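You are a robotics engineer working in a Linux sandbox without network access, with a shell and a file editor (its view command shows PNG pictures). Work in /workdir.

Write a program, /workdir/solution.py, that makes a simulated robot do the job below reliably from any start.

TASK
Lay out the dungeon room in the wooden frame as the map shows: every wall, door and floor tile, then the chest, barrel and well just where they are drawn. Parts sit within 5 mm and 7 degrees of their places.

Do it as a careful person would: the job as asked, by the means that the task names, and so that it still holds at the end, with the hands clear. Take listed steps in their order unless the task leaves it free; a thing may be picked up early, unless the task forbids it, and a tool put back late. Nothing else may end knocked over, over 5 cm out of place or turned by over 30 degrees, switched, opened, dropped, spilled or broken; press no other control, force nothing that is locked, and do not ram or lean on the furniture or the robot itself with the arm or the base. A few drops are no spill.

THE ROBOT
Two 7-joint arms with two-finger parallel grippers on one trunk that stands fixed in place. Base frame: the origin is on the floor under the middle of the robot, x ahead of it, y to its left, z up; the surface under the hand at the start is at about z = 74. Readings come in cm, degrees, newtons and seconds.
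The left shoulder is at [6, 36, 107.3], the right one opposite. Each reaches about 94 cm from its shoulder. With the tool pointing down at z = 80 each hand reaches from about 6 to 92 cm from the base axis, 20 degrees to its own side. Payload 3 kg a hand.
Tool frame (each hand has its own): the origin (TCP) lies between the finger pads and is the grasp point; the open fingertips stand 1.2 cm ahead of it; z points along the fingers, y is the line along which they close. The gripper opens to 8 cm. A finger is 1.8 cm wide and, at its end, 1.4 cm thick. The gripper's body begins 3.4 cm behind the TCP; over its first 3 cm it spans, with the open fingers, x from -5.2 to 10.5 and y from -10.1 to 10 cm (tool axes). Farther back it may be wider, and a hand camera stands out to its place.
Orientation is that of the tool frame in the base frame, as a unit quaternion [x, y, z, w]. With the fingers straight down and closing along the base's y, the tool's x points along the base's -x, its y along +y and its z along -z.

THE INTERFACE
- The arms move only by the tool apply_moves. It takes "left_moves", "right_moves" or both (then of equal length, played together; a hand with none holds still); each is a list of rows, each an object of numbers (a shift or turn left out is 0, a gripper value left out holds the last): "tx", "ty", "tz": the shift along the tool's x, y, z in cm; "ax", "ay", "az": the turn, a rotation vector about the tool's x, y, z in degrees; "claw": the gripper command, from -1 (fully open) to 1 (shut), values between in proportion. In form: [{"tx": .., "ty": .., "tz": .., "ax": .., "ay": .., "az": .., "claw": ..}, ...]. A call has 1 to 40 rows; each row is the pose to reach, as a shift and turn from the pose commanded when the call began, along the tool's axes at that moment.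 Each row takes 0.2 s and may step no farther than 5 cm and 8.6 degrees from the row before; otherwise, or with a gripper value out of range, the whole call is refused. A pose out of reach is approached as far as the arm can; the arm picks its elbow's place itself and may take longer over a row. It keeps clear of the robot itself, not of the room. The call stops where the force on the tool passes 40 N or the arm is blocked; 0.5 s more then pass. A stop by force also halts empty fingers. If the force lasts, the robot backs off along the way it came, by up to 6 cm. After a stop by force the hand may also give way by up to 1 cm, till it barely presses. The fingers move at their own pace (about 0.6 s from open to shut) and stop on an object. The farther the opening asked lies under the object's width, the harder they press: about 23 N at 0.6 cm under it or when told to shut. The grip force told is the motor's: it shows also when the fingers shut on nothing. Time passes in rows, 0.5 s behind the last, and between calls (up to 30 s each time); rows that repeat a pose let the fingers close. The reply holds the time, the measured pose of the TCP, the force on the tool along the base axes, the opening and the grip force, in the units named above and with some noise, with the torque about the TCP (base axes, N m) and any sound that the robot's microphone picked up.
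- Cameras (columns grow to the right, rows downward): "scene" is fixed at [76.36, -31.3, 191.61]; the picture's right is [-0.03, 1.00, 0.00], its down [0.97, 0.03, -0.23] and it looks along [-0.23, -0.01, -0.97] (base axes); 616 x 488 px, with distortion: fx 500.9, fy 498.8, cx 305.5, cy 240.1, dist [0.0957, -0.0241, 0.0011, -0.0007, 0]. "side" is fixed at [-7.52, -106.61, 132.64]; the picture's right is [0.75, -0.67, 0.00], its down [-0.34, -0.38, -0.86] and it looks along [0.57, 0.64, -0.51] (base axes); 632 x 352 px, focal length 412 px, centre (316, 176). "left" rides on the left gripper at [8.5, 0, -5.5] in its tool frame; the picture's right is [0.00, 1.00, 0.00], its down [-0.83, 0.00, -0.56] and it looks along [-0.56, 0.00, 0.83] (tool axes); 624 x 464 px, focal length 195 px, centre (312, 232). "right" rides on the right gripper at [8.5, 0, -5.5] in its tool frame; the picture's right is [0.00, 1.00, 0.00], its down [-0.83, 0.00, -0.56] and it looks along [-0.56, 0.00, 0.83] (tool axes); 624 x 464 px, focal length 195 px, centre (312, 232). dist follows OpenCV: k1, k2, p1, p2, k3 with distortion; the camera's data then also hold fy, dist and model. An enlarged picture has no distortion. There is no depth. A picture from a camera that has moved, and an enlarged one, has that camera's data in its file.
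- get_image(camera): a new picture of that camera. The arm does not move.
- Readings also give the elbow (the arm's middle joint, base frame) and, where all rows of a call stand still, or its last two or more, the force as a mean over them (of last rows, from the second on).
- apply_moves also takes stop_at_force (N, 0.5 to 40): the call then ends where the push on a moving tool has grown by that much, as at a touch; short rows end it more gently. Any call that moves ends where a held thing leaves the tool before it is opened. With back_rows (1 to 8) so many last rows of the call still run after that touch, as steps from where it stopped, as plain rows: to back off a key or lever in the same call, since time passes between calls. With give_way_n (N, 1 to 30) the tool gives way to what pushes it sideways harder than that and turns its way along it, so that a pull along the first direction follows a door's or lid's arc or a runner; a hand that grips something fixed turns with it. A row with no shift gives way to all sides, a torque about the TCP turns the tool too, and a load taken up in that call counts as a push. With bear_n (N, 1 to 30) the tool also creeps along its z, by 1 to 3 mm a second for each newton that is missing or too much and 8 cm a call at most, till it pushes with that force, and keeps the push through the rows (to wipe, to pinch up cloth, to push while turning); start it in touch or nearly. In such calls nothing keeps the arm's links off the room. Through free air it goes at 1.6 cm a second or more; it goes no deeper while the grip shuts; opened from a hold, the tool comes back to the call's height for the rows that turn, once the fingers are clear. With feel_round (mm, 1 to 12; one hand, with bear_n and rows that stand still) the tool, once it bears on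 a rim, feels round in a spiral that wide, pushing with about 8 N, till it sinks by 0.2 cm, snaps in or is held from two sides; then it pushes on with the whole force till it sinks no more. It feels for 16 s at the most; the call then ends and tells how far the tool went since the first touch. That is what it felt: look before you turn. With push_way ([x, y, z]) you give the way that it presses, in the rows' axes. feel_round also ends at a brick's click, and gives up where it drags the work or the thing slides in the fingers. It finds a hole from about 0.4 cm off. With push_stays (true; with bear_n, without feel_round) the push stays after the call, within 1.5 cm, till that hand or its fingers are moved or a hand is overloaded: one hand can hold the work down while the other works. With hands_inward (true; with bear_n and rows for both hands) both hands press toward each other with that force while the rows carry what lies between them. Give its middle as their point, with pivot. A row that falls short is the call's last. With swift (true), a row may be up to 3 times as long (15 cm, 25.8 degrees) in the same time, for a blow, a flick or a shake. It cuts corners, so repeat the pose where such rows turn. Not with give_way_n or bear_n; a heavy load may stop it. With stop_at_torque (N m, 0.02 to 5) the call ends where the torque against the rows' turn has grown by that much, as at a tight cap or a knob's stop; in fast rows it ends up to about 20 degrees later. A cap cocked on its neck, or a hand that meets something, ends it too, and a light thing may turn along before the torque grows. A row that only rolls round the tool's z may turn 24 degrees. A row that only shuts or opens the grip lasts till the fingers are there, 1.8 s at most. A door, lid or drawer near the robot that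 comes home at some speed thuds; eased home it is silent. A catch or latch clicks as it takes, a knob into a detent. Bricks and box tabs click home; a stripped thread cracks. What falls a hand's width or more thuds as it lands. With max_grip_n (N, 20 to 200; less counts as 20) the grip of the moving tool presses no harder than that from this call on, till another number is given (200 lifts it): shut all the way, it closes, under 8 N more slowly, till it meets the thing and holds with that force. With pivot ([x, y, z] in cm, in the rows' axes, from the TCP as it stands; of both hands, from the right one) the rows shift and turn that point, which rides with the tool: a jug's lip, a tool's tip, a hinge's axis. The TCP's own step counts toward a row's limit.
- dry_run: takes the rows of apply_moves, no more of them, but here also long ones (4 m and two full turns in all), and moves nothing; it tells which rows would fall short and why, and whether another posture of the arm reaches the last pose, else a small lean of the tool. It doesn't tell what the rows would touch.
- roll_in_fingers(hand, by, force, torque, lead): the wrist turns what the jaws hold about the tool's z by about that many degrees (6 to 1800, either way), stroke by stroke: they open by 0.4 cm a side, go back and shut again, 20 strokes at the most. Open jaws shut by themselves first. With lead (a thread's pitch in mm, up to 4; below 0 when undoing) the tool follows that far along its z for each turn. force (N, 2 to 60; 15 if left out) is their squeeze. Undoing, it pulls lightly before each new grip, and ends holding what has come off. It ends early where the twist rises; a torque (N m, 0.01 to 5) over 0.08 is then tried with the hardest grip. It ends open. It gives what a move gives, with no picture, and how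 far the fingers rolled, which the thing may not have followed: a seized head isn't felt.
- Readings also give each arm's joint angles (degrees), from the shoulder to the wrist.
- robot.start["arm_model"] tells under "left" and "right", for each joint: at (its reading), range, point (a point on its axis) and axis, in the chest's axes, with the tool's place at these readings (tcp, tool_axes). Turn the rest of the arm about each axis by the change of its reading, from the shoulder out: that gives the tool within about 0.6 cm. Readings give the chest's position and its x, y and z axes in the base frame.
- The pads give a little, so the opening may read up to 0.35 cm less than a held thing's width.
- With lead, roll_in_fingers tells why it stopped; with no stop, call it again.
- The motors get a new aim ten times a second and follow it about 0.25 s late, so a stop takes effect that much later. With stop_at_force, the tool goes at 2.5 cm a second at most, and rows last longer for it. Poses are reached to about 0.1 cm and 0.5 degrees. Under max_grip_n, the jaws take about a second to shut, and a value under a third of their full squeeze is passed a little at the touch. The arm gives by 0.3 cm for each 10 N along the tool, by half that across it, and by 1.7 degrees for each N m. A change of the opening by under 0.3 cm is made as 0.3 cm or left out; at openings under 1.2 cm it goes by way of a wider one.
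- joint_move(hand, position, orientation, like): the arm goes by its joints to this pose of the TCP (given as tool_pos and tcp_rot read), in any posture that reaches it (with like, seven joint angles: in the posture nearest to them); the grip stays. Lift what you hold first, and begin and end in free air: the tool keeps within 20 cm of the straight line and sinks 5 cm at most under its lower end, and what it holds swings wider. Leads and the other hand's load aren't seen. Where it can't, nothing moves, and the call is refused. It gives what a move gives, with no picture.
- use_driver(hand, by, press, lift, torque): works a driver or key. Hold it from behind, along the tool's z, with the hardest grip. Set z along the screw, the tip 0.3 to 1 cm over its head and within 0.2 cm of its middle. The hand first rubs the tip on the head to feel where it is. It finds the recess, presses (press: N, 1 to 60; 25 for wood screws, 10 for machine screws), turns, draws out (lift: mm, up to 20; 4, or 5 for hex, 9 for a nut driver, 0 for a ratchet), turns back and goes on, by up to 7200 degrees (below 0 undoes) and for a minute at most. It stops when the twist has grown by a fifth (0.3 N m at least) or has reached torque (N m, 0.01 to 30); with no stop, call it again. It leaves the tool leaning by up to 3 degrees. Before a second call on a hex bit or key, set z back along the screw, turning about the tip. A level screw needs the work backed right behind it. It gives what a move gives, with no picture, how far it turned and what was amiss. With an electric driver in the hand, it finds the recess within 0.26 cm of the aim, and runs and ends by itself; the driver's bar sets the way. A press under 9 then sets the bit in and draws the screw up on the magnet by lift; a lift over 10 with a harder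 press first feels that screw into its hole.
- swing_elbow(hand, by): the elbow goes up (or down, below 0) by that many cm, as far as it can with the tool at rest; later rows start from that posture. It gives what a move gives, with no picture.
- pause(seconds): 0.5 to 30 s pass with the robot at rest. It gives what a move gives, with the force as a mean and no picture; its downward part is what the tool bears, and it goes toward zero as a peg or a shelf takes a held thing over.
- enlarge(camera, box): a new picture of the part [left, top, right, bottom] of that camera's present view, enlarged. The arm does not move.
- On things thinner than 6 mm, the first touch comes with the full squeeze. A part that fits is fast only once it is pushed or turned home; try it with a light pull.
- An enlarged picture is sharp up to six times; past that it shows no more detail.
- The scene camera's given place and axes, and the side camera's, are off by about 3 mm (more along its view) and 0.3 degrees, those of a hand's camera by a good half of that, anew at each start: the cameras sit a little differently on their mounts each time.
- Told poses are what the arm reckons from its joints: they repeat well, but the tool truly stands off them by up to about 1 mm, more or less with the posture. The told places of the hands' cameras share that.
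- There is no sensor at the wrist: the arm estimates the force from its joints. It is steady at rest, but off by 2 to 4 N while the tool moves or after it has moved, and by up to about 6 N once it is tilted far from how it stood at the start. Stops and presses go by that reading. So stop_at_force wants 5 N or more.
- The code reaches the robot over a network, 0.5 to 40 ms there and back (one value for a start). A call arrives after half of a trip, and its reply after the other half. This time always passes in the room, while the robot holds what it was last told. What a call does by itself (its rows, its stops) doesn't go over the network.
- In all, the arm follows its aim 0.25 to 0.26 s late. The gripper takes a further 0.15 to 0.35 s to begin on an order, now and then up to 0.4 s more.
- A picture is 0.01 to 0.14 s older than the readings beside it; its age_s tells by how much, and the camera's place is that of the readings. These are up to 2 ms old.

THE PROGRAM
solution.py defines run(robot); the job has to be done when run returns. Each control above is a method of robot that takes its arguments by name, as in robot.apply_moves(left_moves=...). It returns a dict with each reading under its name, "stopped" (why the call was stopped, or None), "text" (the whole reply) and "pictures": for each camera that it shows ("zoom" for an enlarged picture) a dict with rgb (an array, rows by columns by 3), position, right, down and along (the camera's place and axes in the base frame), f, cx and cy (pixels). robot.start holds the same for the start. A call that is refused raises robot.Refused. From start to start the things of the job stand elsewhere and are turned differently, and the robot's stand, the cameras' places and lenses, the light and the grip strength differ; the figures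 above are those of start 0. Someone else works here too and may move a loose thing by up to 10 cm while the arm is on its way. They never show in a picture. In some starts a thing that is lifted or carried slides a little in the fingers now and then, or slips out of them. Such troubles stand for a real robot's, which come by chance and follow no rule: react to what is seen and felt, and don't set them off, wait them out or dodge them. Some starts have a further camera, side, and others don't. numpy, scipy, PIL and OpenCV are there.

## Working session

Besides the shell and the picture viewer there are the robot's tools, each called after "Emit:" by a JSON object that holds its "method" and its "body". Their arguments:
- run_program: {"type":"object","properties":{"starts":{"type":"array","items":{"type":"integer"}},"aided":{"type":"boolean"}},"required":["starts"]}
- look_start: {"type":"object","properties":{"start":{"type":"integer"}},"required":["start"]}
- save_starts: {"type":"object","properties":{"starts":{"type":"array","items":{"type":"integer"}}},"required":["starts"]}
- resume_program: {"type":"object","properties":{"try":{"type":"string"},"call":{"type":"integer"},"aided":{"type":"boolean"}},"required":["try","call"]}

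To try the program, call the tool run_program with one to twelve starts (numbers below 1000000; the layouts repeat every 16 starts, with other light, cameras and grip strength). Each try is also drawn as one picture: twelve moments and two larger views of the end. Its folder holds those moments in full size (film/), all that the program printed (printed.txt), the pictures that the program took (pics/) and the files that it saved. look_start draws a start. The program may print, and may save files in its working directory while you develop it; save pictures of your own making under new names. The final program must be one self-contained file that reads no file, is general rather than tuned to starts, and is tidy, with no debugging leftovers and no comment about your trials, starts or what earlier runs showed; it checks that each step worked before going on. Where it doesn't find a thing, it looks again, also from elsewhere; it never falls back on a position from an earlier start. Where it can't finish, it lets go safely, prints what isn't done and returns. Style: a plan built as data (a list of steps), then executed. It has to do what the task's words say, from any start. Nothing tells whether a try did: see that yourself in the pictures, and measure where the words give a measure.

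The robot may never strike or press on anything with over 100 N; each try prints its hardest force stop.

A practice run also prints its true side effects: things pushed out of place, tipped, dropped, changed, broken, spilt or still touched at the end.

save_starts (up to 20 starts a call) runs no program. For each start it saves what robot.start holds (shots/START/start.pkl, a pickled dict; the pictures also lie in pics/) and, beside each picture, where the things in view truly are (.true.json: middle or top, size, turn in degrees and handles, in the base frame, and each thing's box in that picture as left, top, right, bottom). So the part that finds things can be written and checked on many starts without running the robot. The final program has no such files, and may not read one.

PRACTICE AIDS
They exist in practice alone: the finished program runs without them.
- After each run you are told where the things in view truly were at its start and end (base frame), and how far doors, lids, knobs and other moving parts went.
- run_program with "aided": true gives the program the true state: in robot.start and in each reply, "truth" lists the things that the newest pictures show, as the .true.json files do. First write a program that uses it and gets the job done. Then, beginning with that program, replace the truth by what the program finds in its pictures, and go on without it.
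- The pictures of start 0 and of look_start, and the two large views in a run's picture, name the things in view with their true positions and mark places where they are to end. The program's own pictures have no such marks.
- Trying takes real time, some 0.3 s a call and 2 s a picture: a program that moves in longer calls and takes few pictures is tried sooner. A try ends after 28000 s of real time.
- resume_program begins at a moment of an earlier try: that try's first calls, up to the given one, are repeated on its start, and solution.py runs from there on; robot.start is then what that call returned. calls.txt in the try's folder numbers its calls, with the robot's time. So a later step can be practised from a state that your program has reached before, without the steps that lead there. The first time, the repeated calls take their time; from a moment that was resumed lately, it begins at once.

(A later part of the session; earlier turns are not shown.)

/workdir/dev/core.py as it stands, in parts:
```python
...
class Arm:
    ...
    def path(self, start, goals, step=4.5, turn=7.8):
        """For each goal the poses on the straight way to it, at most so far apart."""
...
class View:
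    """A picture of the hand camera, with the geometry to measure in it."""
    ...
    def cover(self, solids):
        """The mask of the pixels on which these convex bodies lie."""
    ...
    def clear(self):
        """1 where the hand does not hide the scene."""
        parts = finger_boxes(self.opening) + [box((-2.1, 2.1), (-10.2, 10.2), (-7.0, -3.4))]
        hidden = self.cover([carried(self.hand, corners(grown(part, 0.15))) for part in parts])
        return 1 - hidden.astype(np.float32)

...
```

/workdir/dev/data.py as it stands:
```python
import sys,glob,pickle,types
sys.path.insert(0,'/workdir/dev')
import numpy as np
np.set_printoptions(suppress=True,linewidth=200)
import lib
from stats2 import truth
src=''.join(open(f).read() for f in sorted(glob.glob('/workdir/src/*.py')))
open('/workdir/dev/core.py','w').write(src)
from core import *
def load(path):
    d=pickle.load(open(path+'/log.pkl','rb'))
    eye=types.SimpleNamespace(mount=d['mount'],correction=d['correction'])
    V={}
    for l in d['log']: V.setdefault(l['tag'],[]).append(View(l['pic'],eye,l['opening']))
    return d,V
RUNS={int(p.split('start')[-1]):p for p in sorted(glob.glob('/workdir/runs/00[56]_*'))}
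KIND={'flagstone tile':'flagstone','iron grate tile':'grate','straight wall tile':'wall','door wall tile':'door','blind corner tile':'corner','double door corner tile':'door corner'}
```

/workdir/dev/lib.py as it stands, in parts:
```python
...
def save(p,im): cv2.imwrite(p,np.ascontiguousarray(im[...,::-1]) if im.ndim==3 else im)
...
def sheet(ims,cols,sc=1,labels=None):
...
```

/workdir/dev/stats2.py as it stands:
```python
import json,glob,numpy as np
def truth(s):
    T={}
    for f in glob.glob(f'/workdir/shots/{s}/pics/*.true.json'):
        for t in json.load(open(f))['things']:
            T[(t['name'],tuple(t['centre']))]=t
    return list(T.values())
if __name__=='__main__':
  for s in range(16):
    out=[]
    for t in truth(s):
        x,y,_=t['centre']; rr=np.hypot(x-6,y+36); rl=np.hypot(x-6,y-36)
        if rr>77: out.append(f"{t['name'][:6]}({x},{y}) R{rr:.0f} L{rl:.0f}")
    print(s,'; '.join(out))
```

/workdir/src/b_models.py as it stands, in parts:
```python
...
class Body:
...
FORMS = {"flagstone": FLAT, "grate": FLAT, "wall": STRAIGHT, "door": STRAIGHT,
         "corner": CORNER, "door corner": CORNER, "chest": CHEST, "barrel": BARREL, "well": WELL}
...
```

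```bash
cd /workdir; head -20 runs/007_start0/log.txt | cut -c1-400; cat >> dev/data.py <<'E'
def run_log(path):
    d=pickle.load(open(path+'/log.pkl','rb'))
    eye=types.SimpleNamespace(mount=d['mount'],correction=d['correction'])
    pics={l['n']:l for l in d['log'] if l['tag']=='view'}
    def view(n):
        p=dict(pics[n]['pic']); p['rgb']=cv2.imdecode(p['rgb'],1); v=View(p,eye,pics[n]['opening']); v.n=n; return v
    return d,view
def drawn(v,bodies=(),gain=1.3,cols=((255,255,0),(255,0,255),(0,255,255))):
    im=(v.rgb*gain*(.6+.4*v.clear[...,None])).clip(0,255).astype(np.uint8)
    for k,b in enumerate(bodies): cv2.drawContours(im,cv2.findContours(v.cover(b.solids),1,1)[0],-1,cols[k%len(cols)],1)
    cv2.putText(im,str(getattr(v,'n','')),(4,24),0,.8,(255,255,0),2)
    return im
def B(kind,pose): return Body(FORMS[kind],pose,kind)
E
python - <<'E'
import sys; sys.path.insert(0,'/workdir/dev')
from data import *
d,view=run_log('runs/007_start0')
n=max(l['n'] for l in d['log'] if l['tag']=='view')
ims=[drawn(view(l['view']),[B(l['kind'],l['pose'])]) for l in d['log'] if l['tag']=='fit']+[drawn(view(n))]
lib.save('dev/a.png',lib.sheet(ims,3,.8))
E
```

```text
[25 p8] STEP Lay flagstone [2.6 2.6 0.  0. ]
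[68 p18] recognise 17s 21 [('corner', 30.6, -44.7, -158.9, 0.0), ('wall', 41.1, -24.9, -88.0, 0.0), ('corner', 38.4, -10.8, -158.3, 0.0), ('wall', 58.9, 11.1, 129.4, 0.0), ('grate', 40.8, -48.0, 40.8, 0.0), ('corner', 66.2, -54.8, 29.0, 0.0), ('door corner', 50.7, -55.3, 133.4, 0.0), ('wall', 63.4, -5.8, -166.2, 0.0), ('flagstone', 51.7, -17.4, -10.9, 0.0), ('door', 52.1, -70.3, 39.5, 0.0), ('flag
[68 p18]  move 13.1s ('flagstone', array([ 51.7, -17.4]), 'hand', array([ 0., -0., 79.]), '->', array([ 63.7, -34.4]), array([ 0.,  0., 90.]), 'w', 5.08, 'c', 0.0, 0.0, [])
[92 p19]   fit 0.94 moved [-0.05 -0.    0.    0.    0.   -0.68]
[98 p19]   grip 0 -> 5.0 23.2 [1.2, 0.8, -2.7]
[98 p20]   fit 0.98 moved [-0.07  0.09  0.07  0.    0.    0.39]
[103 p21] Traceback (most recent call last):
  File "solution.py", line 1686, in run
    try: _run(robot)
         ~~~~^^^^^^^
  File "solution.py", line 1626, in run
    job.execute(plan[0])
    ~~~~~~~~~~~^^^^^^^^^
  File "solution.py", line 1644, in g
    t=time.time(); r=f(*a,**k)
                     ~^^^^^^^^
  File "solution.py", line 1611, in execute
    return action(step)
  File "solution.py", line 1561, in lay
    self.scene.laid.append(self.put(move.way))
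```

View /workdir/dev/a.png

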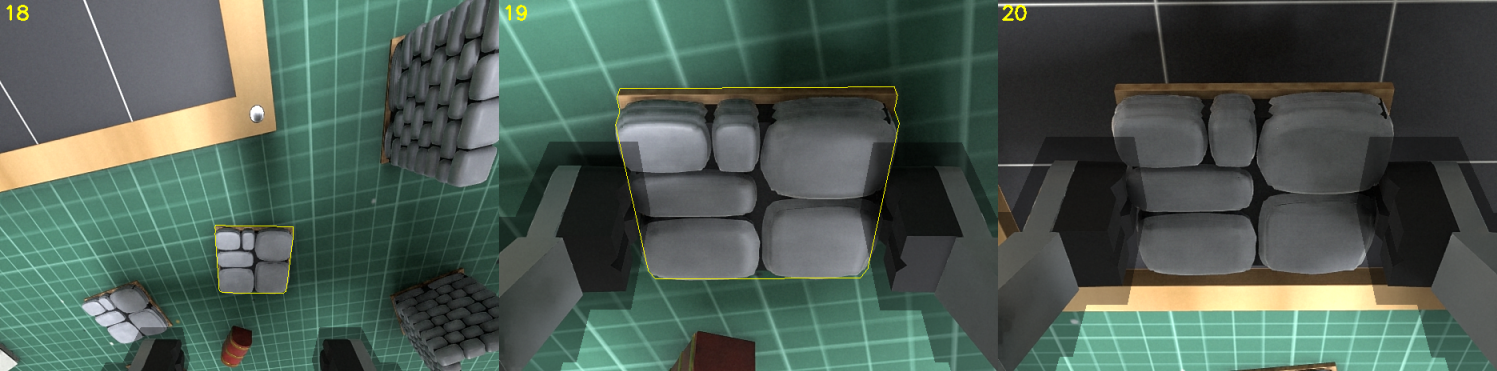

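```bash
cd /workdir && wc -l src/*.py && cat src/a_base.py src/b_models.py
```

```text
  136 src/a_base.py
  201 src/b_models.py
  109 src/c_arm.py
  154 src/d_view.py
  161 src/e_frame.py
  194 src/f_sight.py
   88 src/g_skin.py
   75 src/h_scene.py
  129 src/i_moves.py
   77 src/j_plan.py
  307 src/k_job.py
 1631 total
"""Lay out the dungeon room in the wooden frame as the map shows it.

The right hand does the work and its camera does the looking. The program measures the frame,
reads the map, builds a list of steps from it and executes them, checking each one by sight.
Lengths are in cm, angles in degrees, poses are 4 x 4 matrices in the base frame.
"""

import itertools
from dataclasses import dataclass, field
from functools import cached_property, lru_cache
from operator import itemgetter

import cv2
import numpy as np
from scipy.ndimage import gaussian_filter1d
from scipy.optimize import least_squares
from scipy.spatial import ConvexHull
from scipy.spatial.transform import Rotation


class Trouble(Exception):
    """A step went wrong in a way that a new look and a new attempt may mend."""


class Stuck(Exception):
    """The job cannot go on."""


# ---------------------------------------------------------------------------- geometry

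UP = np.array([0.0, 0.0, 1.0])


def shifted(x=0.0, y=0.0, z=0.0, turn=(0.0, 0.0, 0.0)):
    """A pose from a shift and a rotation vector."""
    pose = np.eye(4)
    pose[:3, :3] = cv2.Rodrigues(np.radians(np.asarray(turn, float)))[0]
    pose[:3, 3] = x, y, z
    return pose


def upright(x=0.0, y=0.0, z=0.0, yaw=0.0):
    return shifted(x, y, z, (0.0, 0.0, yaw))


def raised(pose, height):
    return shifted(z=height) @ pose


def at_height(pose, z):
    return raised(pose, z - pose[2, 3])


def about(point, motion):
    """The motion, made about a point instead of the origin."""
    return shifted(*point) @ motion @ shifted(*np.negative(point))


def inverse(pose):
    back = np.eye(4)
    back[:3, :3] = pose[:3, :3].T
    back[:3, 3] = -pose[:3, 3] @ pose[:3, :3]
    return back


def carried(pose, points):
    return np.asarray(points) @ pose[:3, :3].T + pose[:3, 3]


def turn_of(pose):
    return Rotation.from_matrix(pose[:3, :3]).as_rotvec(degrees=True)


def yaw_of(pose):
    return np.degrees(np.arctan2(pose[1, 0] - pose[0, 1], pose[0, 0] + pose[1, 1]))


def tilt_of(pose):
    return np.degrees(np.arccos(np.clip(pose[2, 2], -1, 1)))


def wrapped(angle, period=360.0):
    return (angle + period / 2) % period - period / 2


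def length(vector):
    return np.linalg.norm(vector, axis=-1)


def unit(vector):
    return vector / (length(vector)[..., None] + 1e-12)


def spaced(low, high, step):
    return np.linspace(low, high, int(np.ceil((high - low) / step - 1e-9)) + 1)


def lattice(*axes):
    return np.stack(np.meshgrid(*axes, indexing="ij"), -1).reshape(-1, len(axes))


def box(xs, ys, zs):
    """A box as its lowest and its highest corner."""
    return np.array([sorted(xs), sorted(ys), sorted(zs)], float).T


def corners(block, bevel=0.0):
    """The vertices of a box whose edges are bevelled."""
    if not bevel:
        return lattice(*block.T)
    insets = [np.outer([1, -1], 1 - axis) * bevel for axis in np.eye(3)]
    return np.vstack([lattice(*(block + inset).T) for inset in insets])


def surface(block, step, faces=1):
    """Points on a box that lie on at least so many of its faces: 2 gives its edges."""
    points = lattice(*(spaced(low, high, step) for low, high in block.T))
    return points[(np.isclose(points, block[0]) | np.isclose(points, block[1])).sum(1) >= faces]


def grown(block, margin):
    return block + np.array([[-margin], [margin]])


def gap_to_boxes(points, blocks):
    """The least distance from the points to any of the boxes; negative inside."""
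    if not len(points):
        return np.inf
    beyond = np.maximum(blocks[:, None, 0] - points, points - blocks[:, None, 1])
    return (length(np.maximum(beyond, 0)) + np.minimum(beyond.max(-1), 0)).min()


def revolved(profile):
    angles = np.radians(np.arange(0, 360, 15))
    return np.array([(r * np.cos(a), r * np.sin(a), z) for r, z in profile for a in angles])


# ---------------------------------------------------------------------------- shapes

TIP = 1.2                   # the fingertips stand this far ahead of the TCP
WIDE_OPEN = 8.0
PLAY = 0.55                 # between an open finger and the piece
FINGERS_DOWN = shifted(turn=(0, 180, 0))


def hand_pose(place, yaw=0.0, lean=0.0):
    """Fingers down; at yaw 0 the camera is on the robot's side and a lean lifts the fingers away."""
    return upright(*place, yaw) @ FINGERS_DOWN @ shifted(turn=(0, -lean, 0))


@dataclass(eq=False)
class Grasp:
    """A way to hold a piece. To gain reach, the hand may come to it askew or off centre."""
    pose: np.ndarray        # of the hand, in the axes of the piece that it holds
    width: float
    cost: float
    skew: float = 0.0       # the shutting fingers tip the piece by this much
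    sweep: int = 0          # +1 or -1: one wide open finger draws the piece to the middle

    @property
    def square(self):
        return not (self.skew or self.sweep)

    @property
    def opening(self):
        return WIDE_OPEN if self.sweep else self.width + 2 * PLAY + abs(self.skew) / 30

    @cached_property
    def before(self):
        """The hand's pose by the piece at rest."""
        if self.square:
            return self.pose
        aside = self.sweep * ((WIDE_OPEN - self.width) / 2 - PLAY - abs(self.skew) / 60)
        pose = self.pose @ about((0, 0, TIP), shifted(turn=(self.skew, 0, 0))) @ shifted(y=aside)
        tips = carried(pose, np.vstack([corners(part) for part in finger_boxes(self.opening)]))
        return raised(pose, max(0.2 - tips[:, 2].min(), 0))


def pinch(tips, closing, width, cost=0.0, skews=(0,), sweeps=(0,)):
    """The grasps with the fingertips at one place that close along one level direction."""
    return [Grasp(hand_pose(tips, closing + side, lean) @ shifted(z=-TIP), width,
                  cost + abs(skew) / 2 + 4 * abs(sweep), skew, sweep)
            for side in (-90, 90) for lean in np.arange(-52.5, 53, 7.5)
            for skew in skews for sweep in sweeps]


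@dataclass(eq=False)
class Form:
    """The shape of a thing. A piece has its origin under its middle."""
    blocks: list            # boxes that enclose it
    solids: list = ()       # convex parts that make its outline in a picture
    period: float = 360     # the least turn about the vertical that leaves it alike; 0 if round
    grasps: list = ()

    @cached_property
    def edges(self):
        return np.vstack([surface(block, 0.6, 2) for block in self.blocks])

    @cached_property
    def probes(self):
        """Points a little under its surface."""
        points = np.vstack([surface(grown(block, -0.35), 1.1) for block in self.blocks])
        return points if self.period else points * (0.75, 0.75, 1)

    @cached_property
    def rests(self):
        return [np.eye(4)]

    @cached_property
    def reach(self):
        return length(self.edges).max()

    @cached_property
    def bounds(self):
        return np.array([self.edges.min(0), self.edges.max(0)])


@dataclass(eq=False)
class Body:
    form: Form
    pose: np.ndarray
    kind: str = None

    @property
    def place(self):
        return self.pose[:3, 3]

    @property
    def edges(self):
        return carried(self.pose, self.form.edges)

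    @property
    def solids(self):
        return [carried(self.pose, solid) for solid in self.form.solids]

    def gap_to(self, points):
        return gap_to_boxes(carried(inverse(self.pose), points), np.array(self.form.blocks))

    def touches(self, other, margin):
        if other.gap_to(self.place[None]) > self.form.reach + margin:
            return False
        if self.gap_to(other.place[None]) > other.form.reach + margin:
            return False
        return self.gap_to(other.edges) < margin or other.gap_to(self.edges) < margin


# ---------------------------------------------------------------------------- the things

TABLE_ABOUT = 74.0
MAT_LOW, MAT_HIGH = (18.0, -100.0), (100.0, 28.0)       # where pieces may lie

CELLS = 4
CELL = 5.17                 # pitch of the frame's grid
FRAME_INNER = 10.35         # half widths of the frame; its origin is the middle of its floor
FRAME_OUTER = 11.95
FRAME_FLOOR = 0.97          # above the table
RIM = 0.6                   # above the frame's floor
WHOLE, SIDE = (-FRAME_OUTER, FRAME_OUTER), np.array([FRAME_INNER, FRAME_OUTER])
FRAME = Form([box(WHOLE, WHOLE, (-FRAME_FLOOR, 0))]
             + [box(*spans, (0, RIM)) for side in (SIDE, -SIDE)
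                for spans in ((side, WHOLE), (WHOLE, side))],
             [corners(grown(box(WHOLE, WHOLE, (-FRAME_FLOOR, RIM)), 0.15))])

PLAN_SIDE = 24.1            # the square plan on the map; the map's origin is its middle
MAP_SPAN, MAP_FOOT = (-14.5, 28.1), -15.2
MAP = Form([box(MAP_SPAN, (MAP_FOOT, -MAP_FOOT), (-13.0, 0.0))],
           [np.array([(x, y, z) for x in np.add(MAP_SPAN, (-0.3, 0.3))
                      for y, z in ((-15.7, 0.3), (15.6, 0.3), (15.6, -1.0), (-7.5, -14.0))])])

TILE = 5.08
HALF = TILE / 2
PAVING = 0.9
WALL_TOP = 5.9
WALL_MIDDLE = 1.95
WALL_THICK = 1.08

FLOOR = box((-HALF, HALF), (-HALF, HALF), (0.0, PAVING))
NORTH_WALL = box((-HALF, HALF), (1.41, 2.49), (0.0, WALL_TOP))
WEST_WALL = box((-2.49, -1.41), (-HALF, HALF), (0.0, WALL_TOP))
PAVED = [corners(box((-HALF, HALF), (-HALF, HALF), (0.0, 0.25))),
         corners(box((-2.5, 2.5), (-2.5, 2.5), (0.1, PAVING)), 0.2)]
NORTH_STONES = corners(box((-2.47, 2.47), (1.41, 2.49), (0.6, WALL_TOP)), 0.15)
WEST_STONES = corners(box((-2.49, -1.41), (-2.47, 2.47), (0.6, WALL_TOP)), 0.15)
LID = [(x, 0.85 * np.cos(a), 1.5 + 0.6 * np.sin(a))
       for x in (-1.48, 1.48) for a in np.linspace(0, np.pi, 9)]


def joined(lists):
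    return list(itertools.chain.from_iterable(lists))


SKEWS = (0, -6, 6, -12, 12)
FAR = {"skews": (0, -8, 8, -15, 15, -22, 22), "sweeps": (0, -1, 1)}
FLAT = Form([FLOOR], PAVED, 90, joined(
    pinch((0, along, z), 0, TILE, cost + abs(along)) + pinch((along, 0, z), 90, TILE, cost + abs(along))
    for z, cost in ((0.2, 0), (0.42, 1), (0.65, 2), (0.85, 3)) for along in (0, -1, 1, -1.9, 1.9)))
STRAIGHT = Form([FLOOR, NORTH_WALL], PAVED + [NORTH_STONES], 360, joined(
    [pinch((0, WALL_MIDDLE, 3.9), 90, WALL_THICK), pinch((0, WALL_MIDDLE, 4.2), 0, TILE, 2)]
    + [pinch((x, WALL_MIDDLE, 4.5), 90, WALL_THICK, 3, **FAR) for x in (-1.6, 1.6)]))
CORNER = Form([FLOOR, NORTH_WALL, WEST_WALL], STRAIGHT.solids + [WEST_STONES], 360, joined(
    pinch((along, WALL_MIDDLE, z), 90, WALL_THICK, cost, **more)
    + pinch((-WALL_MIDDLE, -along, z), 0, WALL_THICK, cost, **more)
    for along, z, cost, more in ((0.4, 3.9, 0, {}), (1.6, 4.4, 2, FAR))))
CHEST = Form([box((-1.48, 1.48), (-0.85, 0.85), (0, 2.1))],
             [np.vstack([lattice((-1.48, 1.48), (-0.85, 0.85), (0,)), LID])], 180,
             pinch((0, 0, 0.85), 0, 2.96, 0, SKEWS) + pinch((0, 0, 0.85), 90, 1.7, 0.5, SKEWS))
BARREL = Form([box((-1.05, 1.05), (-1.05, 1.05), (0, 2.75))],
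              [revolved([(0.8, 0), (1.01, 0.7), (1.07, 1.38), (1.01, 2.05), (0.8, 2.75)])], 0,
              joined(pinch((0, 0, 0.85), closing, 2.14, 0, SKEWS) for closing in range(0, 180, 10)))
WELL = Form([box((-1.6, 1.6), (-1.6, 1.6), (0, 2.0))],
            [revolved([(1.46, 0), (1.6, 0.2), (1.6, 1.8), (1.46, 2.0)])], 0,
            joined(pinch((0, 0, 0.85), closing, 3.2, 0, SKEWS) for closing in range(0, 180, 10)))

FORMS = {"flagstone": FLAT, "grate": FLAT, "wall": STRAIGHT, "door": STRAIGHT,
         "corner": CORNER, "door corner": CORNER, "chest": CHEST, "barrel": BARREL, "well": WELL}
PROPS = ("chest", "barrel", "well")

HAND_BODY = [box((-2.1, 2.1), (-9.4, 9.4), (-11.6, -3.4)),
             box((-2.1, 2.1), (-10.2, 10.2), (-11.6, -4.1)),
             box((7.2, 10.9), (-1.5, 1.5), (-8.5, -4.9)),
             box((2.0, 8.0), (-0.7, 0.7), (-10.0, -6.7)),
             box((-5.3, -2.1), (-2.0, 2.0), (-8.3, -4.4)),
             box((-3.0, 3.0), (-9.0, 9.0), (-15.5, -11.0)),
             box((-4.3, 4.3), (-4.3, 4.3), (-26.0, -11.0))]


def finger_boxes(opening):
    parts = [(0.95, 0.0, 1.45, -0.65, TIP), (1.05, 0.8, 2.0, -1.5, -0.6),
             (1.1, 1.05, 2.55, -3.4, -1.5)]
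    return [box((-half, half), (side * (opening / 2 + inner), side * (opening / 2 + outer)), span)
            for half, inner, outer, *span in parts for side in (-1, 1)]


@lru_cache
def hand_form(opening):
    return Form(HAND_BODY + finger_boxes(opening))
```

```bash
cd /workdir && cat src/c_arm.py src/d_view.py
```

```text
# ---------------------------------------------------------------------------- the arm

class Arm:
    """Moves one hand to poses in the base frame."""

    SPAN = (17.0, 71.1)                 # how near to the shoulder and how far the wrist can be
    WRIST_BACK, WRIST_ASIDE = 20.7, 8.8
    ROLL_MIDDLE, ROLL_RANGE = 45.0, 158.0

    def __init__(self, robot, hand):
        self.robot, self.hand = robot, hand
        chest = np.array(robot.start["chest position"])
        self.shoulder = chest + robot.start["arm_model"][hand]["point"][1]
        self.note(robot.start)

    def note(self, reply):
        self.pose = np.eye(4)
        self.pose[:3, :3] = Rotation.from_quat(reply[self.hand + "_tcp_rot"]).as_matrix()
        self.pose[:3, 3] = reply[self.hand + "_tool_pos"]
        self.opening = reply[self.hand + "_opening"]
        self.elbow = reply[self.hand + "_elbow"]
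        return reply.get("stopped")

    def bearing(self, place):
        return np.degrees(np.arctan2(place[1] - self.shoulder[1], place[0] - self.shoulder[0]))

    def around(self, radius, bearing, z):
        """The point at this distance and bearing from the shoulder."""
        return carried(upright(*self.shoulder[:2], z, bearing), (radius, 0.0, 0.0))

    def roll(self, pose):
        """About how far the last joint is wound from the middle of its range."""
        x, y, _ = (self.shoulder - pose[:3, 3]) @ pose[:3, :3]
        return wrapped(np.degrees(np.arctan2(y, x)) - self.ROLL_MIDDLE)

    def yaw(self, pose):
        """The hand's yaw, counted the way that the last joint can wind to it."""
        about_there = self.bearing(pose[:3, 3]) + self.ROLL_MIDDLE + self.roll(pose)
        return about_there + wrapped(yaw_of(pose @ FINGERS_DOWN) - about_there)

    def angles(self, pose):
        """The hand's lean as a level rotation vector, and its yaw."""
        yaw = self.yaw(pose)
        return np.r_[turn_of(pose @ FINGERS_DOWN @ upright(yaw=-yaw))[:2], yaw]

    def wrist(self, pose):
        back = carried(pose, (0.0, 0.0, -self.WRIST_BACK))
        inward = self.shoulder - back
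        return back + self.WRIST_ASIDE * unit(inward - pose[:3, 2] * (inward @ pose[:3, 2]))

    def leeway(self, pose):
        """Roughly how many cm the pose lies within the arm's reach."""
        span = length(self.wrist(pose) - self.shoulder)
        roll = self.ROLL_RANGE - abs(self.roll(pose))
        return min(span - self.SPAN[0], self.SPAN[1] - span, roll / 5)

    def path(self, start, goals, step=4.5, turn=7.8):
        """For each goal the poses on the straight way to it, at most so far apart."""
        legs = []
        for goal in goals:
            first, last = self.angles(start), self.angles(goal)
            shift = goal[:3, 3] - start[:3, 3]
            count = int(np.ceil(max(length(shift) / step, length(last - first) / turn, 1)))
            legs.append([])
            for part in np.arange(1, count + 1) / count:
                lean_x, lean_y, yaw = first + (last - first) * part
                leaning = shifted(*(start[:3, 3] + shift * part), (lean_x, lean_y, 0.0))
                legs[-1].append(leaning @ upright(yaw=yaw) @ FINGERS_DOWN)
            start = goal
        return legs

    def rows(self, poses, opening=None):
        rows = []
        for pose in poses:
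            step = inverse(self.pose) @ pose
            values = np.r_[step[:3, 3], turn_of(step)].tolist()
            rows.append(dict(zip(("tx", "ty", "tz", "ax", "ay", "az"), values)))
            if opening is not None:
                rows[-1]["claw"] = float(np.clip(1 - 2 * opening / WIDE_OPEN, -1, 1))
        return {self.hand + "_moves": rows}

    def reaches(self, *goals):
        """Whether the robot itself expects to get through these poses."""
        poses = joined(self.path(self.pose, goals, 25.0, 45.0))
        return "short" not in self.robot.dry_run(**self.rows(poses))["text"]

    def move(self, *goals, opening=None, step=4.5, **options):
        """Go through the goals, resting briefly at each. Returns why it stopped early, or None."""
        poses = joined(leg + leg[-1:] for leg in self.path(self.pose, goals, step))
        for first in range(0, len(poses), 40):
            batch = poses[first:first + 40]
            stopped = self.note(self.robot.apply_moves(**self.rows(batch, opening), **options))
            miss = inverse(batch[-1]) @ self.pose
            if stopped:
                return stopped
            if length(miss[:3, 3]) > 0.5 or length(turn_of(miss)) > 2.5:
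                return "the hand fell short"
        return None

    def grip(self, opening):
        return self.note(self.robot.apply_moves(**self.rows([self.pose], opening)))

    def square_elbow(self):
        """Bring the elbow back over the arm's line if it has wandered to one side."""
        across = unit(np.cross(self.wrist(self.pose) - self.shoulder, UP))
        if abs((self.elbow - self.shoulder) @ across) > 7.0:
            self.note(self.robot.swing_elbow(hand=self.hand, by=15))


# ---------------------------------------------------------------------------- pictures

def sample(layer, pixels, outside=0.0):
    """The layer's values at pixel positions of any shape."""
    flat = np.asarray(pixels, np.float32).reshape(-1, 2)
    padded = np.zeros((-(-max(len(flat), 1) // 1024) * 1024, 2), np.float32)
    padded[:len(flat)] = np.clip(flat, -1e4, 1e4)
    values = cv2.remap(layer, padded.reshape(-1, 1024, 2), None, cv2.INTER_LINEAR,
                       borderValue=(outside,) * 3)
    values = values.reshape(-1, *layer.shape[2:])[:len(flat)]
    return values.reshape(np.shape(pixels)[:-1] + layer.shape[2:])


def blurred(layer, sigma):
    return cv2.GaussianBlur(layer, (0, 0), sigma)


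def disc(radius):
    return cv2.getStructuringElement(cv2.MORPH_ELLIPSE, (2 * int(radius) + 1,) * 2)


def blobs(mask, least_area):
    """The connected parts of a mask, largest first."""
    count, labels, stats, _ = cv2.connectedComponentsWithStats(mask.astype(np.uint8))
    order = sorted(range(1, count), key=lambda label: -stats[label, 4])
    return [labels == label for label in order if stats[label, 4] >= least_area]


def camera_pose(picture):
    pose = np.eye(4)
    pose[:3] = np.column_stack([picture[key] for key in ("right", "down", "along", "position")])
    return pose


class View:
    """A picture of the hand camera, with the geometry to measure in it."""

    def __init__(self, picture, eye, opening):
        self.rgb = np.asarray(picture["rgb"], np.float32)
        self.size = np.array(self.rgb.shape[1::-1])
        self.focal = picture["f"]
        self.centre = np.array([picture["cx"], picture["cy"]]) - 0.5
        self.told = camera_pose(picture)
        self.hand = self.told @ inverse(eye.mount)
        self.pose = self.told @ eye.correction
        self.opening = opening

    @property
    def place(self):
        return self.pose[:3, 3]

    def depth(self, points):
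        return (points - self.place) @ self.pose[:3, 2]

    def project(self, points):
        local = (points - self.place) @ self.pose[:3, :3]
        return self.focal * local[..., :2] / np.maximum(local[..., 2:], 0.2) + self.centre

    def rays(self, pixels):
        return np.insert((pixels - self.centre) / self.focal, 2, 1.0, axis=-1) @ self.pose[:3, :3].T

    def on_level(self, pixels, z):
        rays = self.rays(pixels)
        return self.place + rays * ((z - self.place[2]) / np.minimum(rays[..., 2:], -0.02))

    def scale(self, point):
        """Pixels per cm at this point."""
        return self.focal / max(self.depth(point), 1.0)

    def shows(self, point):
        return self.depth(point) > 3 and (np.abs(self.project(point) / self.size - 0.5) < 0.52).all()

    def cover(self, solids):
        """The mask of the pixels on which these convex bodies lie."""
        mask = np.zeros(self.rgb.shape[:2], np.uint8)
        for solid in solids:
            if (self.depth(solid) > 0.2).any():
                hull = cv2.convexHull(self.project(solid).astype(np.float32))
                cv2.fillConvexPoly(mask, np.round(hull * 16).astype(np.int32), 1, shift=4)
        return mask

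    @cached_property
    def clear(self):
        """1 where the hand does not hide the scene."""
        parts = finger_boxes(self.opening) + [box((-2.1, 2.1), (-10.2, 10.2), (-7.0, -3.4))]
        hidden = self.cover([carried(self.hand, corners(grown(part, 0.15))) for part in parts])
        return 1 - hidden.astype(np.float32)

    @cached_property
    def logs(self):
        return np.log(blurred(self.rgb, 0.8) + 6).transpose(2, 0, 1).copy()

    @cached_property
    def solid(self):
        """0 on the green mat and 1 on anything else, with soft edges."""
        red, green, blue = self.logs
        greenness = green - (red + blue) / 2
        likely = (greenness > 0.15) & (green - red > 0.22)
        level = np.median(greenness[likely]) if likely.mean() > 0.05 else 0.29
        margin = np.minimum.reduce([greenness - level + 0.14, 0.7 * (green - red - 0.14),
                                    green - blue + 0.02])
        solid = np.clip(0.5 - margin / 0.2, 0, 1).astype(np.float32)
        count, labels, stats, _ = cv2.connectedComponentsWithStats((solid < 0.5).astype(np.uint8),
                                                                   connectivity=4)
        # Doors are dark green, so dark green islands count as solid.
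        shade = np.bincount(labels.ravel(), green.ravel(), count) / np.maximum(stats[:, 4], 1)
        small = stats[:, 4] < 0.06 * solid.size
        islands = (small & (shade < np.log(50))) | (stats[:, 4] < 25)
        islands[0] = False
        solid[cv2.dilate(islands[labels].astype(np.uint8), disc(1)) > 0] = 1
        return solid

    @cached_property
    def over_mat(self):
        """1 within the outline of the mat."""
        mask = np.zeros(self.solid.shape, np.uint8)
        mat = cv2.morphologyEx((self.solid < 0.2).astype(np.uint8), cv2.MORPH_OPEN, disc(4))
        parts = blobs(mat, 0.01 * mat.size)
        if parts:
            cv2.fillConvexPoly(mask, cv2.convexHull(cv2.findNonZero(np.uint8(sum(parts)))), 1)
        return cv2.erode(mask, disc(2))

    def across(self, layer, pixels, normals, reach):
        """Profiles of a layer through the pixels, along their normals, in half pixels."""
        steps = np.arange(-np.ceil(reach), np.ceil(reach) + 0.1, 0.5)
        return steps, sample(layer, pixels[:, None] + steps[:, None] * normals[:, None], np.nan)


class Eye:
    """The camera on a hand. Its told pose is a little off; correction makes up for that."""

    def __init__(self, robot, arm):
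        self.robot, self.arm = robot, arm
        self.whole = robot.start["pictures"][arm.hand]
        self.mount = inverse(arm.pose) @ camera_pose(self.whole)
        self.correction = np.eye(4)

    def look(self, points=None):
        """A picture, enlarged to the given points or to all that lies beyond the fingers."""
        size = np.array(self.whole["rgb"].shape[1::-1])
        if points is None:
            low, high = size * (0.165, 0.0), size * (0.835, 0.67)
        else:
            local = carried(inverse(self.arm.pose @ self.mount), points)
            pixels = self.whole["f"] * local[:, :2] / np.maximum(local[:, 2:], 0.2)
            pixels += self.whole["cx"], self.whole["cy"]
            half = size / 2 * np.clip((np.ptp(pixels, axis=0) / size).max(), 1 / 6, 1)
            middle = np.clip((pixels.min(0) + pixels.max(0)) / 2, half, size - half)
            low, high = middle - half, middle + half
        bounds = np.round(np.r_[low, high]).astype(int).tolist()
        reply = self.robot.enlarge(camera=self.arm.hand, box=bounds)
        return View(reply["pictures"]["zoom"], self, self.arm.opening)
```

```bash
cd /workdir && cat src/f_sight.py src/g_skin.py
```

```text
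# ---------------------------------------------------------------------------- finding pieces

def outline(view, piece):
    """Points of the piece, in its own axes, on the outline of its picture, with outward normals."""
    points, normals = [], []
    for solid in piece.form.solids:
        pixels = view.project(carried(piece.pose, solid))
        ring = cv2.convexHull(pixels.astype(np.float32), returnPoints=False).ravel()
        start, end = solid[ring], solid[np.roll(ring, -1)]
        run = pixels[np.roll(ring, -1)] - pixels[ring]
        counts = np.ceil(length(end - start) / 0.25).astype(int)
        edge = np.repeat(np.arange(len(ring)), counts)
        part = (np.arange(len(edge)) - (np.cumsum(counts) - counts)[edge] + 0.5) / counts[edge]
        points.append(start[edge] + part[:, None] * (end - start)[edge])
        normals.append(unit(run[edge, ::-1] * (1, -1)))
    points, normals = np.vstack(points), np.vstack(normals)
    beyond = view.project(carried(piece.pose, points)) + 2.0 * normals
    free = sample(view.cover(piece.solids).astype(np.float32), beyond, 1.0) < 0.3
    return points[free], normals[free]


def match_outline(view, piece, usable, reach):
    """The piece's outline where the mat should lie behind it, and how far off the true edge is."""
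    points, normals = outline(view, piece)
    pixels = view.project(carried(piece.pose, points))
    behind = (sample(usable, pixels + 3 * normals) > 0.99) & (sample(usable, pixels) > 0.99)
    points, pixels, normals = points[behind], pixels[behind], normals[behind]
    steps, values = view.across(view.solid, pixels, normals, reach * view.scale(piece.place) + 1)
    inner, outer = values[:, :-1], values[:, 1:]
    crossing = (inner >= 0.5) & (outer < 0.5)
    offsets = np.where(crossing, steps[:-1] + (inner - 0.5) / (inner - outer + 1e-6) / 2, np.inf)
    offsets = offsets[np.arange(len(offsets)), np.abs(offsets).argmin(1)]
    return points, pixels, normals, offsets


# How far a piece may be from where it is expected: shifts and turns along the base's axes.
ON_MAT = np.array([5, 5, 0, 0, 0, 50])
BETWEEN_PADS = np.array([5, 5, 0.03, 0, 0, 50])
ALOFT = np.array([1, 1, 1, 3, 3, 3])


def fit_piece(piece, views, reaches=(0.5, 0.25, 0.15), freedom=ON_MAT):
    """Move the piece till its outline fits the views, which are given as (view, usable mask).

    Returns the share of the outline that then lies on a true edge.
    """
    def moved(values):
        motion = np.zeros(6)
        motion[free] = values
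        return about(start[:3, 3], shifted(*motion[:3], motion[3:])) @ start

    def misfit(values):
        pose = moved(values)
        return np.concatenate([0.3 * values / freedom[free]] + [
            ((view.project(carried(pose, points)) - pixels) * normals).sum(1) * 10 / scale
            for view, scale, points, pixels, normals in matches])

    start, free = piece.pose, freedom > 0
    values = np.zeros(free.sum())
    for reach in reaches:
        matches, total = [], 0
        for view, usable in views:
            points, pixels, normals, offsets = match_outline(view, piece, usable, reach)
            found = np.isfinite(offsets)
            total += len(found)
            edges = pixels[found] + offsets[found, None] * normals[found]
            matches.append((view, view.scale(piece.place), points[found], edges, normals[found]))
        values = least_squares(misfit, values, loss="cauchy", f_scale=3 * reach, max_nfev=8).x
        piece.pose = moved(values)
    return (np.abs(misfit(values)[len(values):]) < 1.5).sum() / max(total, 12)


class Hull:
    """The space over the mat that no view shows to be empty, as depth below its surface."""

    STEP, LEVEL = 0.4, 0.5

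    def __init__(self, views, low, high, table):
        self.low, self.table = np.array(low), table
        axes = [np.arange(start, end, self.STEP) for start, end in zip(low, high)]
        points = lattice(*axes, table + self.LEVEL * np.arange(15)).astype(np.float32)
        depth, support = np.full(len(points), 0.25, np.float32), np.zeros(len(points))
        for view, known in views:
            empty = ((view.solid < 0.5) & (known > 0)).astype(np.uint8)
            empty = cv2.morphologyEx(empty, cv2.MORPH_OPEN, disc(1))
            inside = (cv2.distanceTransform(1 - empty, cv2.DIST_L2, 3)
                      - cv2.distanceTransform(empty, cv2.DIST_L2, 3))
            pixels = view.project(points)
            reach = np.maximum(view.depth(points), 1.0) / view.focal
            depth = np.minimum(depth, sample(inside, pixels, 1e3) * reach)
            support += sample(known, pixels) > 0.5
        shape = (len(axes[0]), len(axes[1]), -1)
        self.depth = np.where(support >= 1, np.maximum(depth, -1), -0.15).reshape(shape)
        self.support = support.reshape(shape)

    def fits(self, form, rest):
        """Poses in which the form, resting that way, lies within the hull."""
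        inner = (self.depth[..., 1] > 0.1) & (self.support[..., 1] >= 2)
        cells = np.argwhere(cv2.dilate(inner.astype(np.uint8), disc(2)))
        period = form.period if tilt_of(rest) < 1 else 360
        yaws = np.arange(0, max(period, 1), 7.5)
        scores = []
        for yaw in yaws:
            probes = carried(upright(yaw=yaw) @ rest, form.probes) / (self.STEP, self.STEP, self.LEVEL)
            x, y, z = np.round(probes).astype(int).T
            values = self.depth[np.clip(cells[:, :1] + x, 0, len(self.depth) - 1),
                                np.clip(cells[:, 1:] + y, 0, self.depth.shape[1] - 1), z]
            scores.append((values + 2 * np.minimum(values, 0)).mean(1))
        scores = np.array(scores).reshape(len(yaws), len(cells))
        while scores.size and scores.max() > 0.0:
            turn, cell = np.unravel_index(scores.argmax(), scores.shape)
            yield upright(*(self.low + cells[cell] * self.STEP), self.table, yaws[turn]) @ rest
            alike = np.abs(wrapped(yaws - yaws[turn], max(period, 1))) <= 45
            scores[np.ix_(alike, length(cells - cells[cell]) * self.STEP < 2.4)] = -1


def explained(piece, views, taken):
    """The area in the views that the piece accounts for, less what speaks against it."""
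    area = 0.0
    for (view, known), mask in zip(views, taken):
        inside = (view.cover(piece.solids) > 0) & (known > 0)
        solid = view.solid[inside]
        area += (solid * (1 - mask[inside]) - 3 * (1 - solid)).sum() / view.scale(piece.place) ** 2
    return area


def recognise(views, hull):
    """The pieces that best account for what is not mat in the views. Their kinds are left open."""
    def seen(piece):
        return [index for index, (view, _) in enumerate(views) if view.shows(piece.place)]

    def worth(piece):
        some = seen(piece)
        area = explained(piece, [views[k] for k in some], [taken[k] for k in some])
        return area / max(len(some), 2)

    taken = [np.zeros(view.solid.shape, np.uint8) for view, _ in views]
    found = []
    for forms, least in (((FLAT, STRAIGHT, CORNER), 8.0), ((CHEST, BARREL, WELL), 1.0)):
        guesses = [Body(form, pose) for form in forms for rest in form.rests
                   for pose in hull.fits(form, rest)]
        guesses = [guess for guess in guesses if worth(guess) > 0]
        for guess in guesses:
            fit_piece(guess, [views[k] for k in seen(guess)], (0.5, 0.25))
        while guesses:
            worths = [worth(guess) for guess in guesses]
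            best = guesses[np.argmax(worths)]
            if max(worths) < least:
                break
            found.append(best)
            for (view, _), mask in zip(views, taken):
                mask |= cv2.dilate(view.cover(best.solids), disc(1))
            guesses = [guess for guess, value in zip(guesses, worths) if value >= least
                       and best.gap_to(carried(guess.pose, guess.form.probes)) > -0.2]
    return found


def telltales(form):
    """Faces that show a grate or a door, as (normal, points on that, points on the stones by it)."""
    if form is FLAT:
        middle, border = spaced(-1.3, 1.3, 0.2), lattice(spaced(-2, 2, 0.2), (-2.15, 2.15), [PAVING])
        return [(UP, lattice(middle, middle, [0.8]), np.vstack([border, border[:, [1, 0, 2]]]))]
    faces = []
    for turn, free_end in ((0, 1), (90, -1))[:len(form.blocks) - 1]:
        wall = upright(yaw=turn)
        for side in (-1, 1):
            jambs = [2.1 * free_end] if form is CORNER and side < 0 else [-2.05, 2.05]
            leaf = lattice(spaced(-0.6, 0.6, 0.2), [WALL_MIDDLE + 0.3 * side], spaced(2, 3.6, 0.2))
            stones = lattice(jambs, [WALL_MIDDLE + 0.54 * side], spaced(1.5, 5.5, 0.2))
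            faces.append((side * wall[:3, 1], carried(wall, leaf), carried(wall, stones)))
    return faces


def kind_of(piece, views, others):
    """Which kind a piece of that form is, or None if the views do not show it."""
    plain, *marked = [kind for kind, form in FORMS.items() if form is piece.form]
    if not marked:
        return plain
    weight = darkness = 0.0
    for view in views:
        distance = length(piece.place - view.place)
        nearer = [other for other in others if length(other.place - view.place) < distance]
        free = view.clear * (1 - view.cover(joined(other.solids for other in nearer)))
        for normal, *patches in telltales(piece.form):
            inner, outer = (carried(piece.pose, patch) for patch in patches)
            facing = unit(view.place - inner.mean(0)) @ piece.pose[:3, :3] @ normal
            if facing > 0.25 and sample(free, view.project(np.vstack([inner, outer]))).min() > 0.9:
                shades = [np.median(sample(view.logs[0], view.project(p))) for p in (inner, outer)]
                weight += facing * view.scale(piece.place)
                darkness += facing * view.scale(piece.place) * (shades[1] - shades[0])
    if weight < 4 or abs(darkness / weight - 0.47) < 0.13:
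        return None
    return marked[0] if darkness / weight > 0.47 else plain


# ---------------------------------------------------------------------------- following a piece

def first_hits(piece, origin, rays):
    """Where rays from one point first meet the piece, in its own axes; nan where they miss."""
    origin, rays = carried(inverse(piece.pose), origin), rays @ piece.pose[:3, :3]
    nearest = np.full(len(rays), np.nan)
    for solid in piece.form.solids:
        planes = ConvexHull(solid).equations
        slopes = rays @ planes[:, :3].T
        reach = -(planes[:, :3] @ origin + planes[:, 3]) / np.where(slopes == 0, 1e-9, slopes)
        entry = np.where(slopes < 0, reach, -np.inf).max(1)
        leave = np.where(slopes >= 0, reach, np.inf).min(1)
        nearest = np.fmin(nearest, np.where(entry < leave, entry, np.nan))
    return origin + nearest[:, None] * rays


class Skin:
    """The look of a piece, from a picture in which its pose is known, to find it again by."""

    COARSE, FINE = 0.14, 0.05       # the sizes of the detail that is compared
    ALIKE = 0.2
    IN_FINGERS = [(x, 0, z, 0, turn, 0) for x, z, turn in lattice(
        spaced(-1.4, 1.4, 0.2), spaced(-0.8, 1.6, 0.2), spaced(-30, 30, 3))]
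    LET_GO = [(x, y, z, 0, 0, turn) for x, y, z, turn in lattice(
        spaced(-0.6, 0.6, 0.2), spaced(-0.6, 0.6, 0.2), spaced(-0.4, 0.8, 0.4), spaced(-8, 8, 4))]

    def __init__(self, view, piece):
        self.scale = view.scale(piece.place)
        mask = cv2.erode(view.cover(piece.solids), disc(0.08 * self.scale)) * view.clear
        pixels = np.argwhere(mask > 0)[:, ::-1].astype(float)
        pixels = np.random.default_rng(0).permutation(pixels)[:2500]
        points = first_hits(piece, view.place, view.rays(pixels))
        hit = np.isfinite(points[:, 0])
        self.points = points[hit]
        self.looks = {size: sample(self.features(view, piece, size), pixels[hit])
                      for size in (self.COARSE, self.FINE)}

    @staticmethod
    def features(view, piece, size):
        """Local contrast and colour, which change little with the light; nan behind the hand."""
        red, green, blue = view.logs
        sigma = size * view.scale(piece.place)
        grey = (red + green + blue) / 3
        layers = [grey - blurred(grey, 2.5 * sigma + 3), 0.6 * (red - green), 0.6 * (blue - green)]
        features = blurred(np.dstack(layers), sigma)
        features[view.clear == 0] = np.nan
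        return features

    def find(self, view, piece, motions):
        """The piece's pose among these motions in the hand's axes, and how alike it looks there."""
        def posed(motion):
            return view.hand @ shifted(*motion[:3], motion[3:]) @ inverse(view.hand) @ piece.pose

        def errors(poses, size, count):
            points = np.array([carried(pose, self.points[:count]) for pose in poses])
            return sample(features[size], view.project(points), np.nan) - self.looks[size][:count]

        def unlikeness(poses, size, count):
            spread = self.looks[size][:, 0].var() + 1e-3
            squares = np.minimum((errors(poses, size, count) ** 2).sum(-1) / spread, 3.0)
            return np.nan_to_num(squares, nan=1.2).mean(-1)

        def refined(motion):
            for size, count in ((self.COARSE, 800), (self.FINE, 2500)):
                def misfit(step):
                    found = errors([posed(motion + step * freedom)], size, count)
                    return np.nan_to_num(found).ravel()

                def slopes(step):
                    return np.column_stack([(misfit(step + d) - misfit(step - d)) / 0.06
                                            for d in 0.03 * np.eye(6)])

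                spread = self.looks[size][:, 0].std() + 0.02
                step = least_squares(misfit, np.zeros(6), slopes, loss="cauchy", f_scale=spread / 2,
                                     max_nfev=12).x
                motion = motion + step * freedom
            return posed(motion)

        motions = np.array(motions, float)
        freedom = (np.ptp(motions, axis=0) > 0) * (1, 1, 1, 12, 12, 12)
        features = {size: self.features(view, piece, size) for size in self.looks}
        rough = unlikeness([posed(motion) for motion in motions], self.COARSE, 300)
        poses = [refined(motion) for motion in [np.zeros(6), *motions[np.argsort(rough)[:3]]]]
        scores = unlikeness(poses, self.FINE, 2500)
        best = np.argmin(scores - (0.03, 0, 0, 0))
        return poses[best], 1 - scores[best] / 1.5
```

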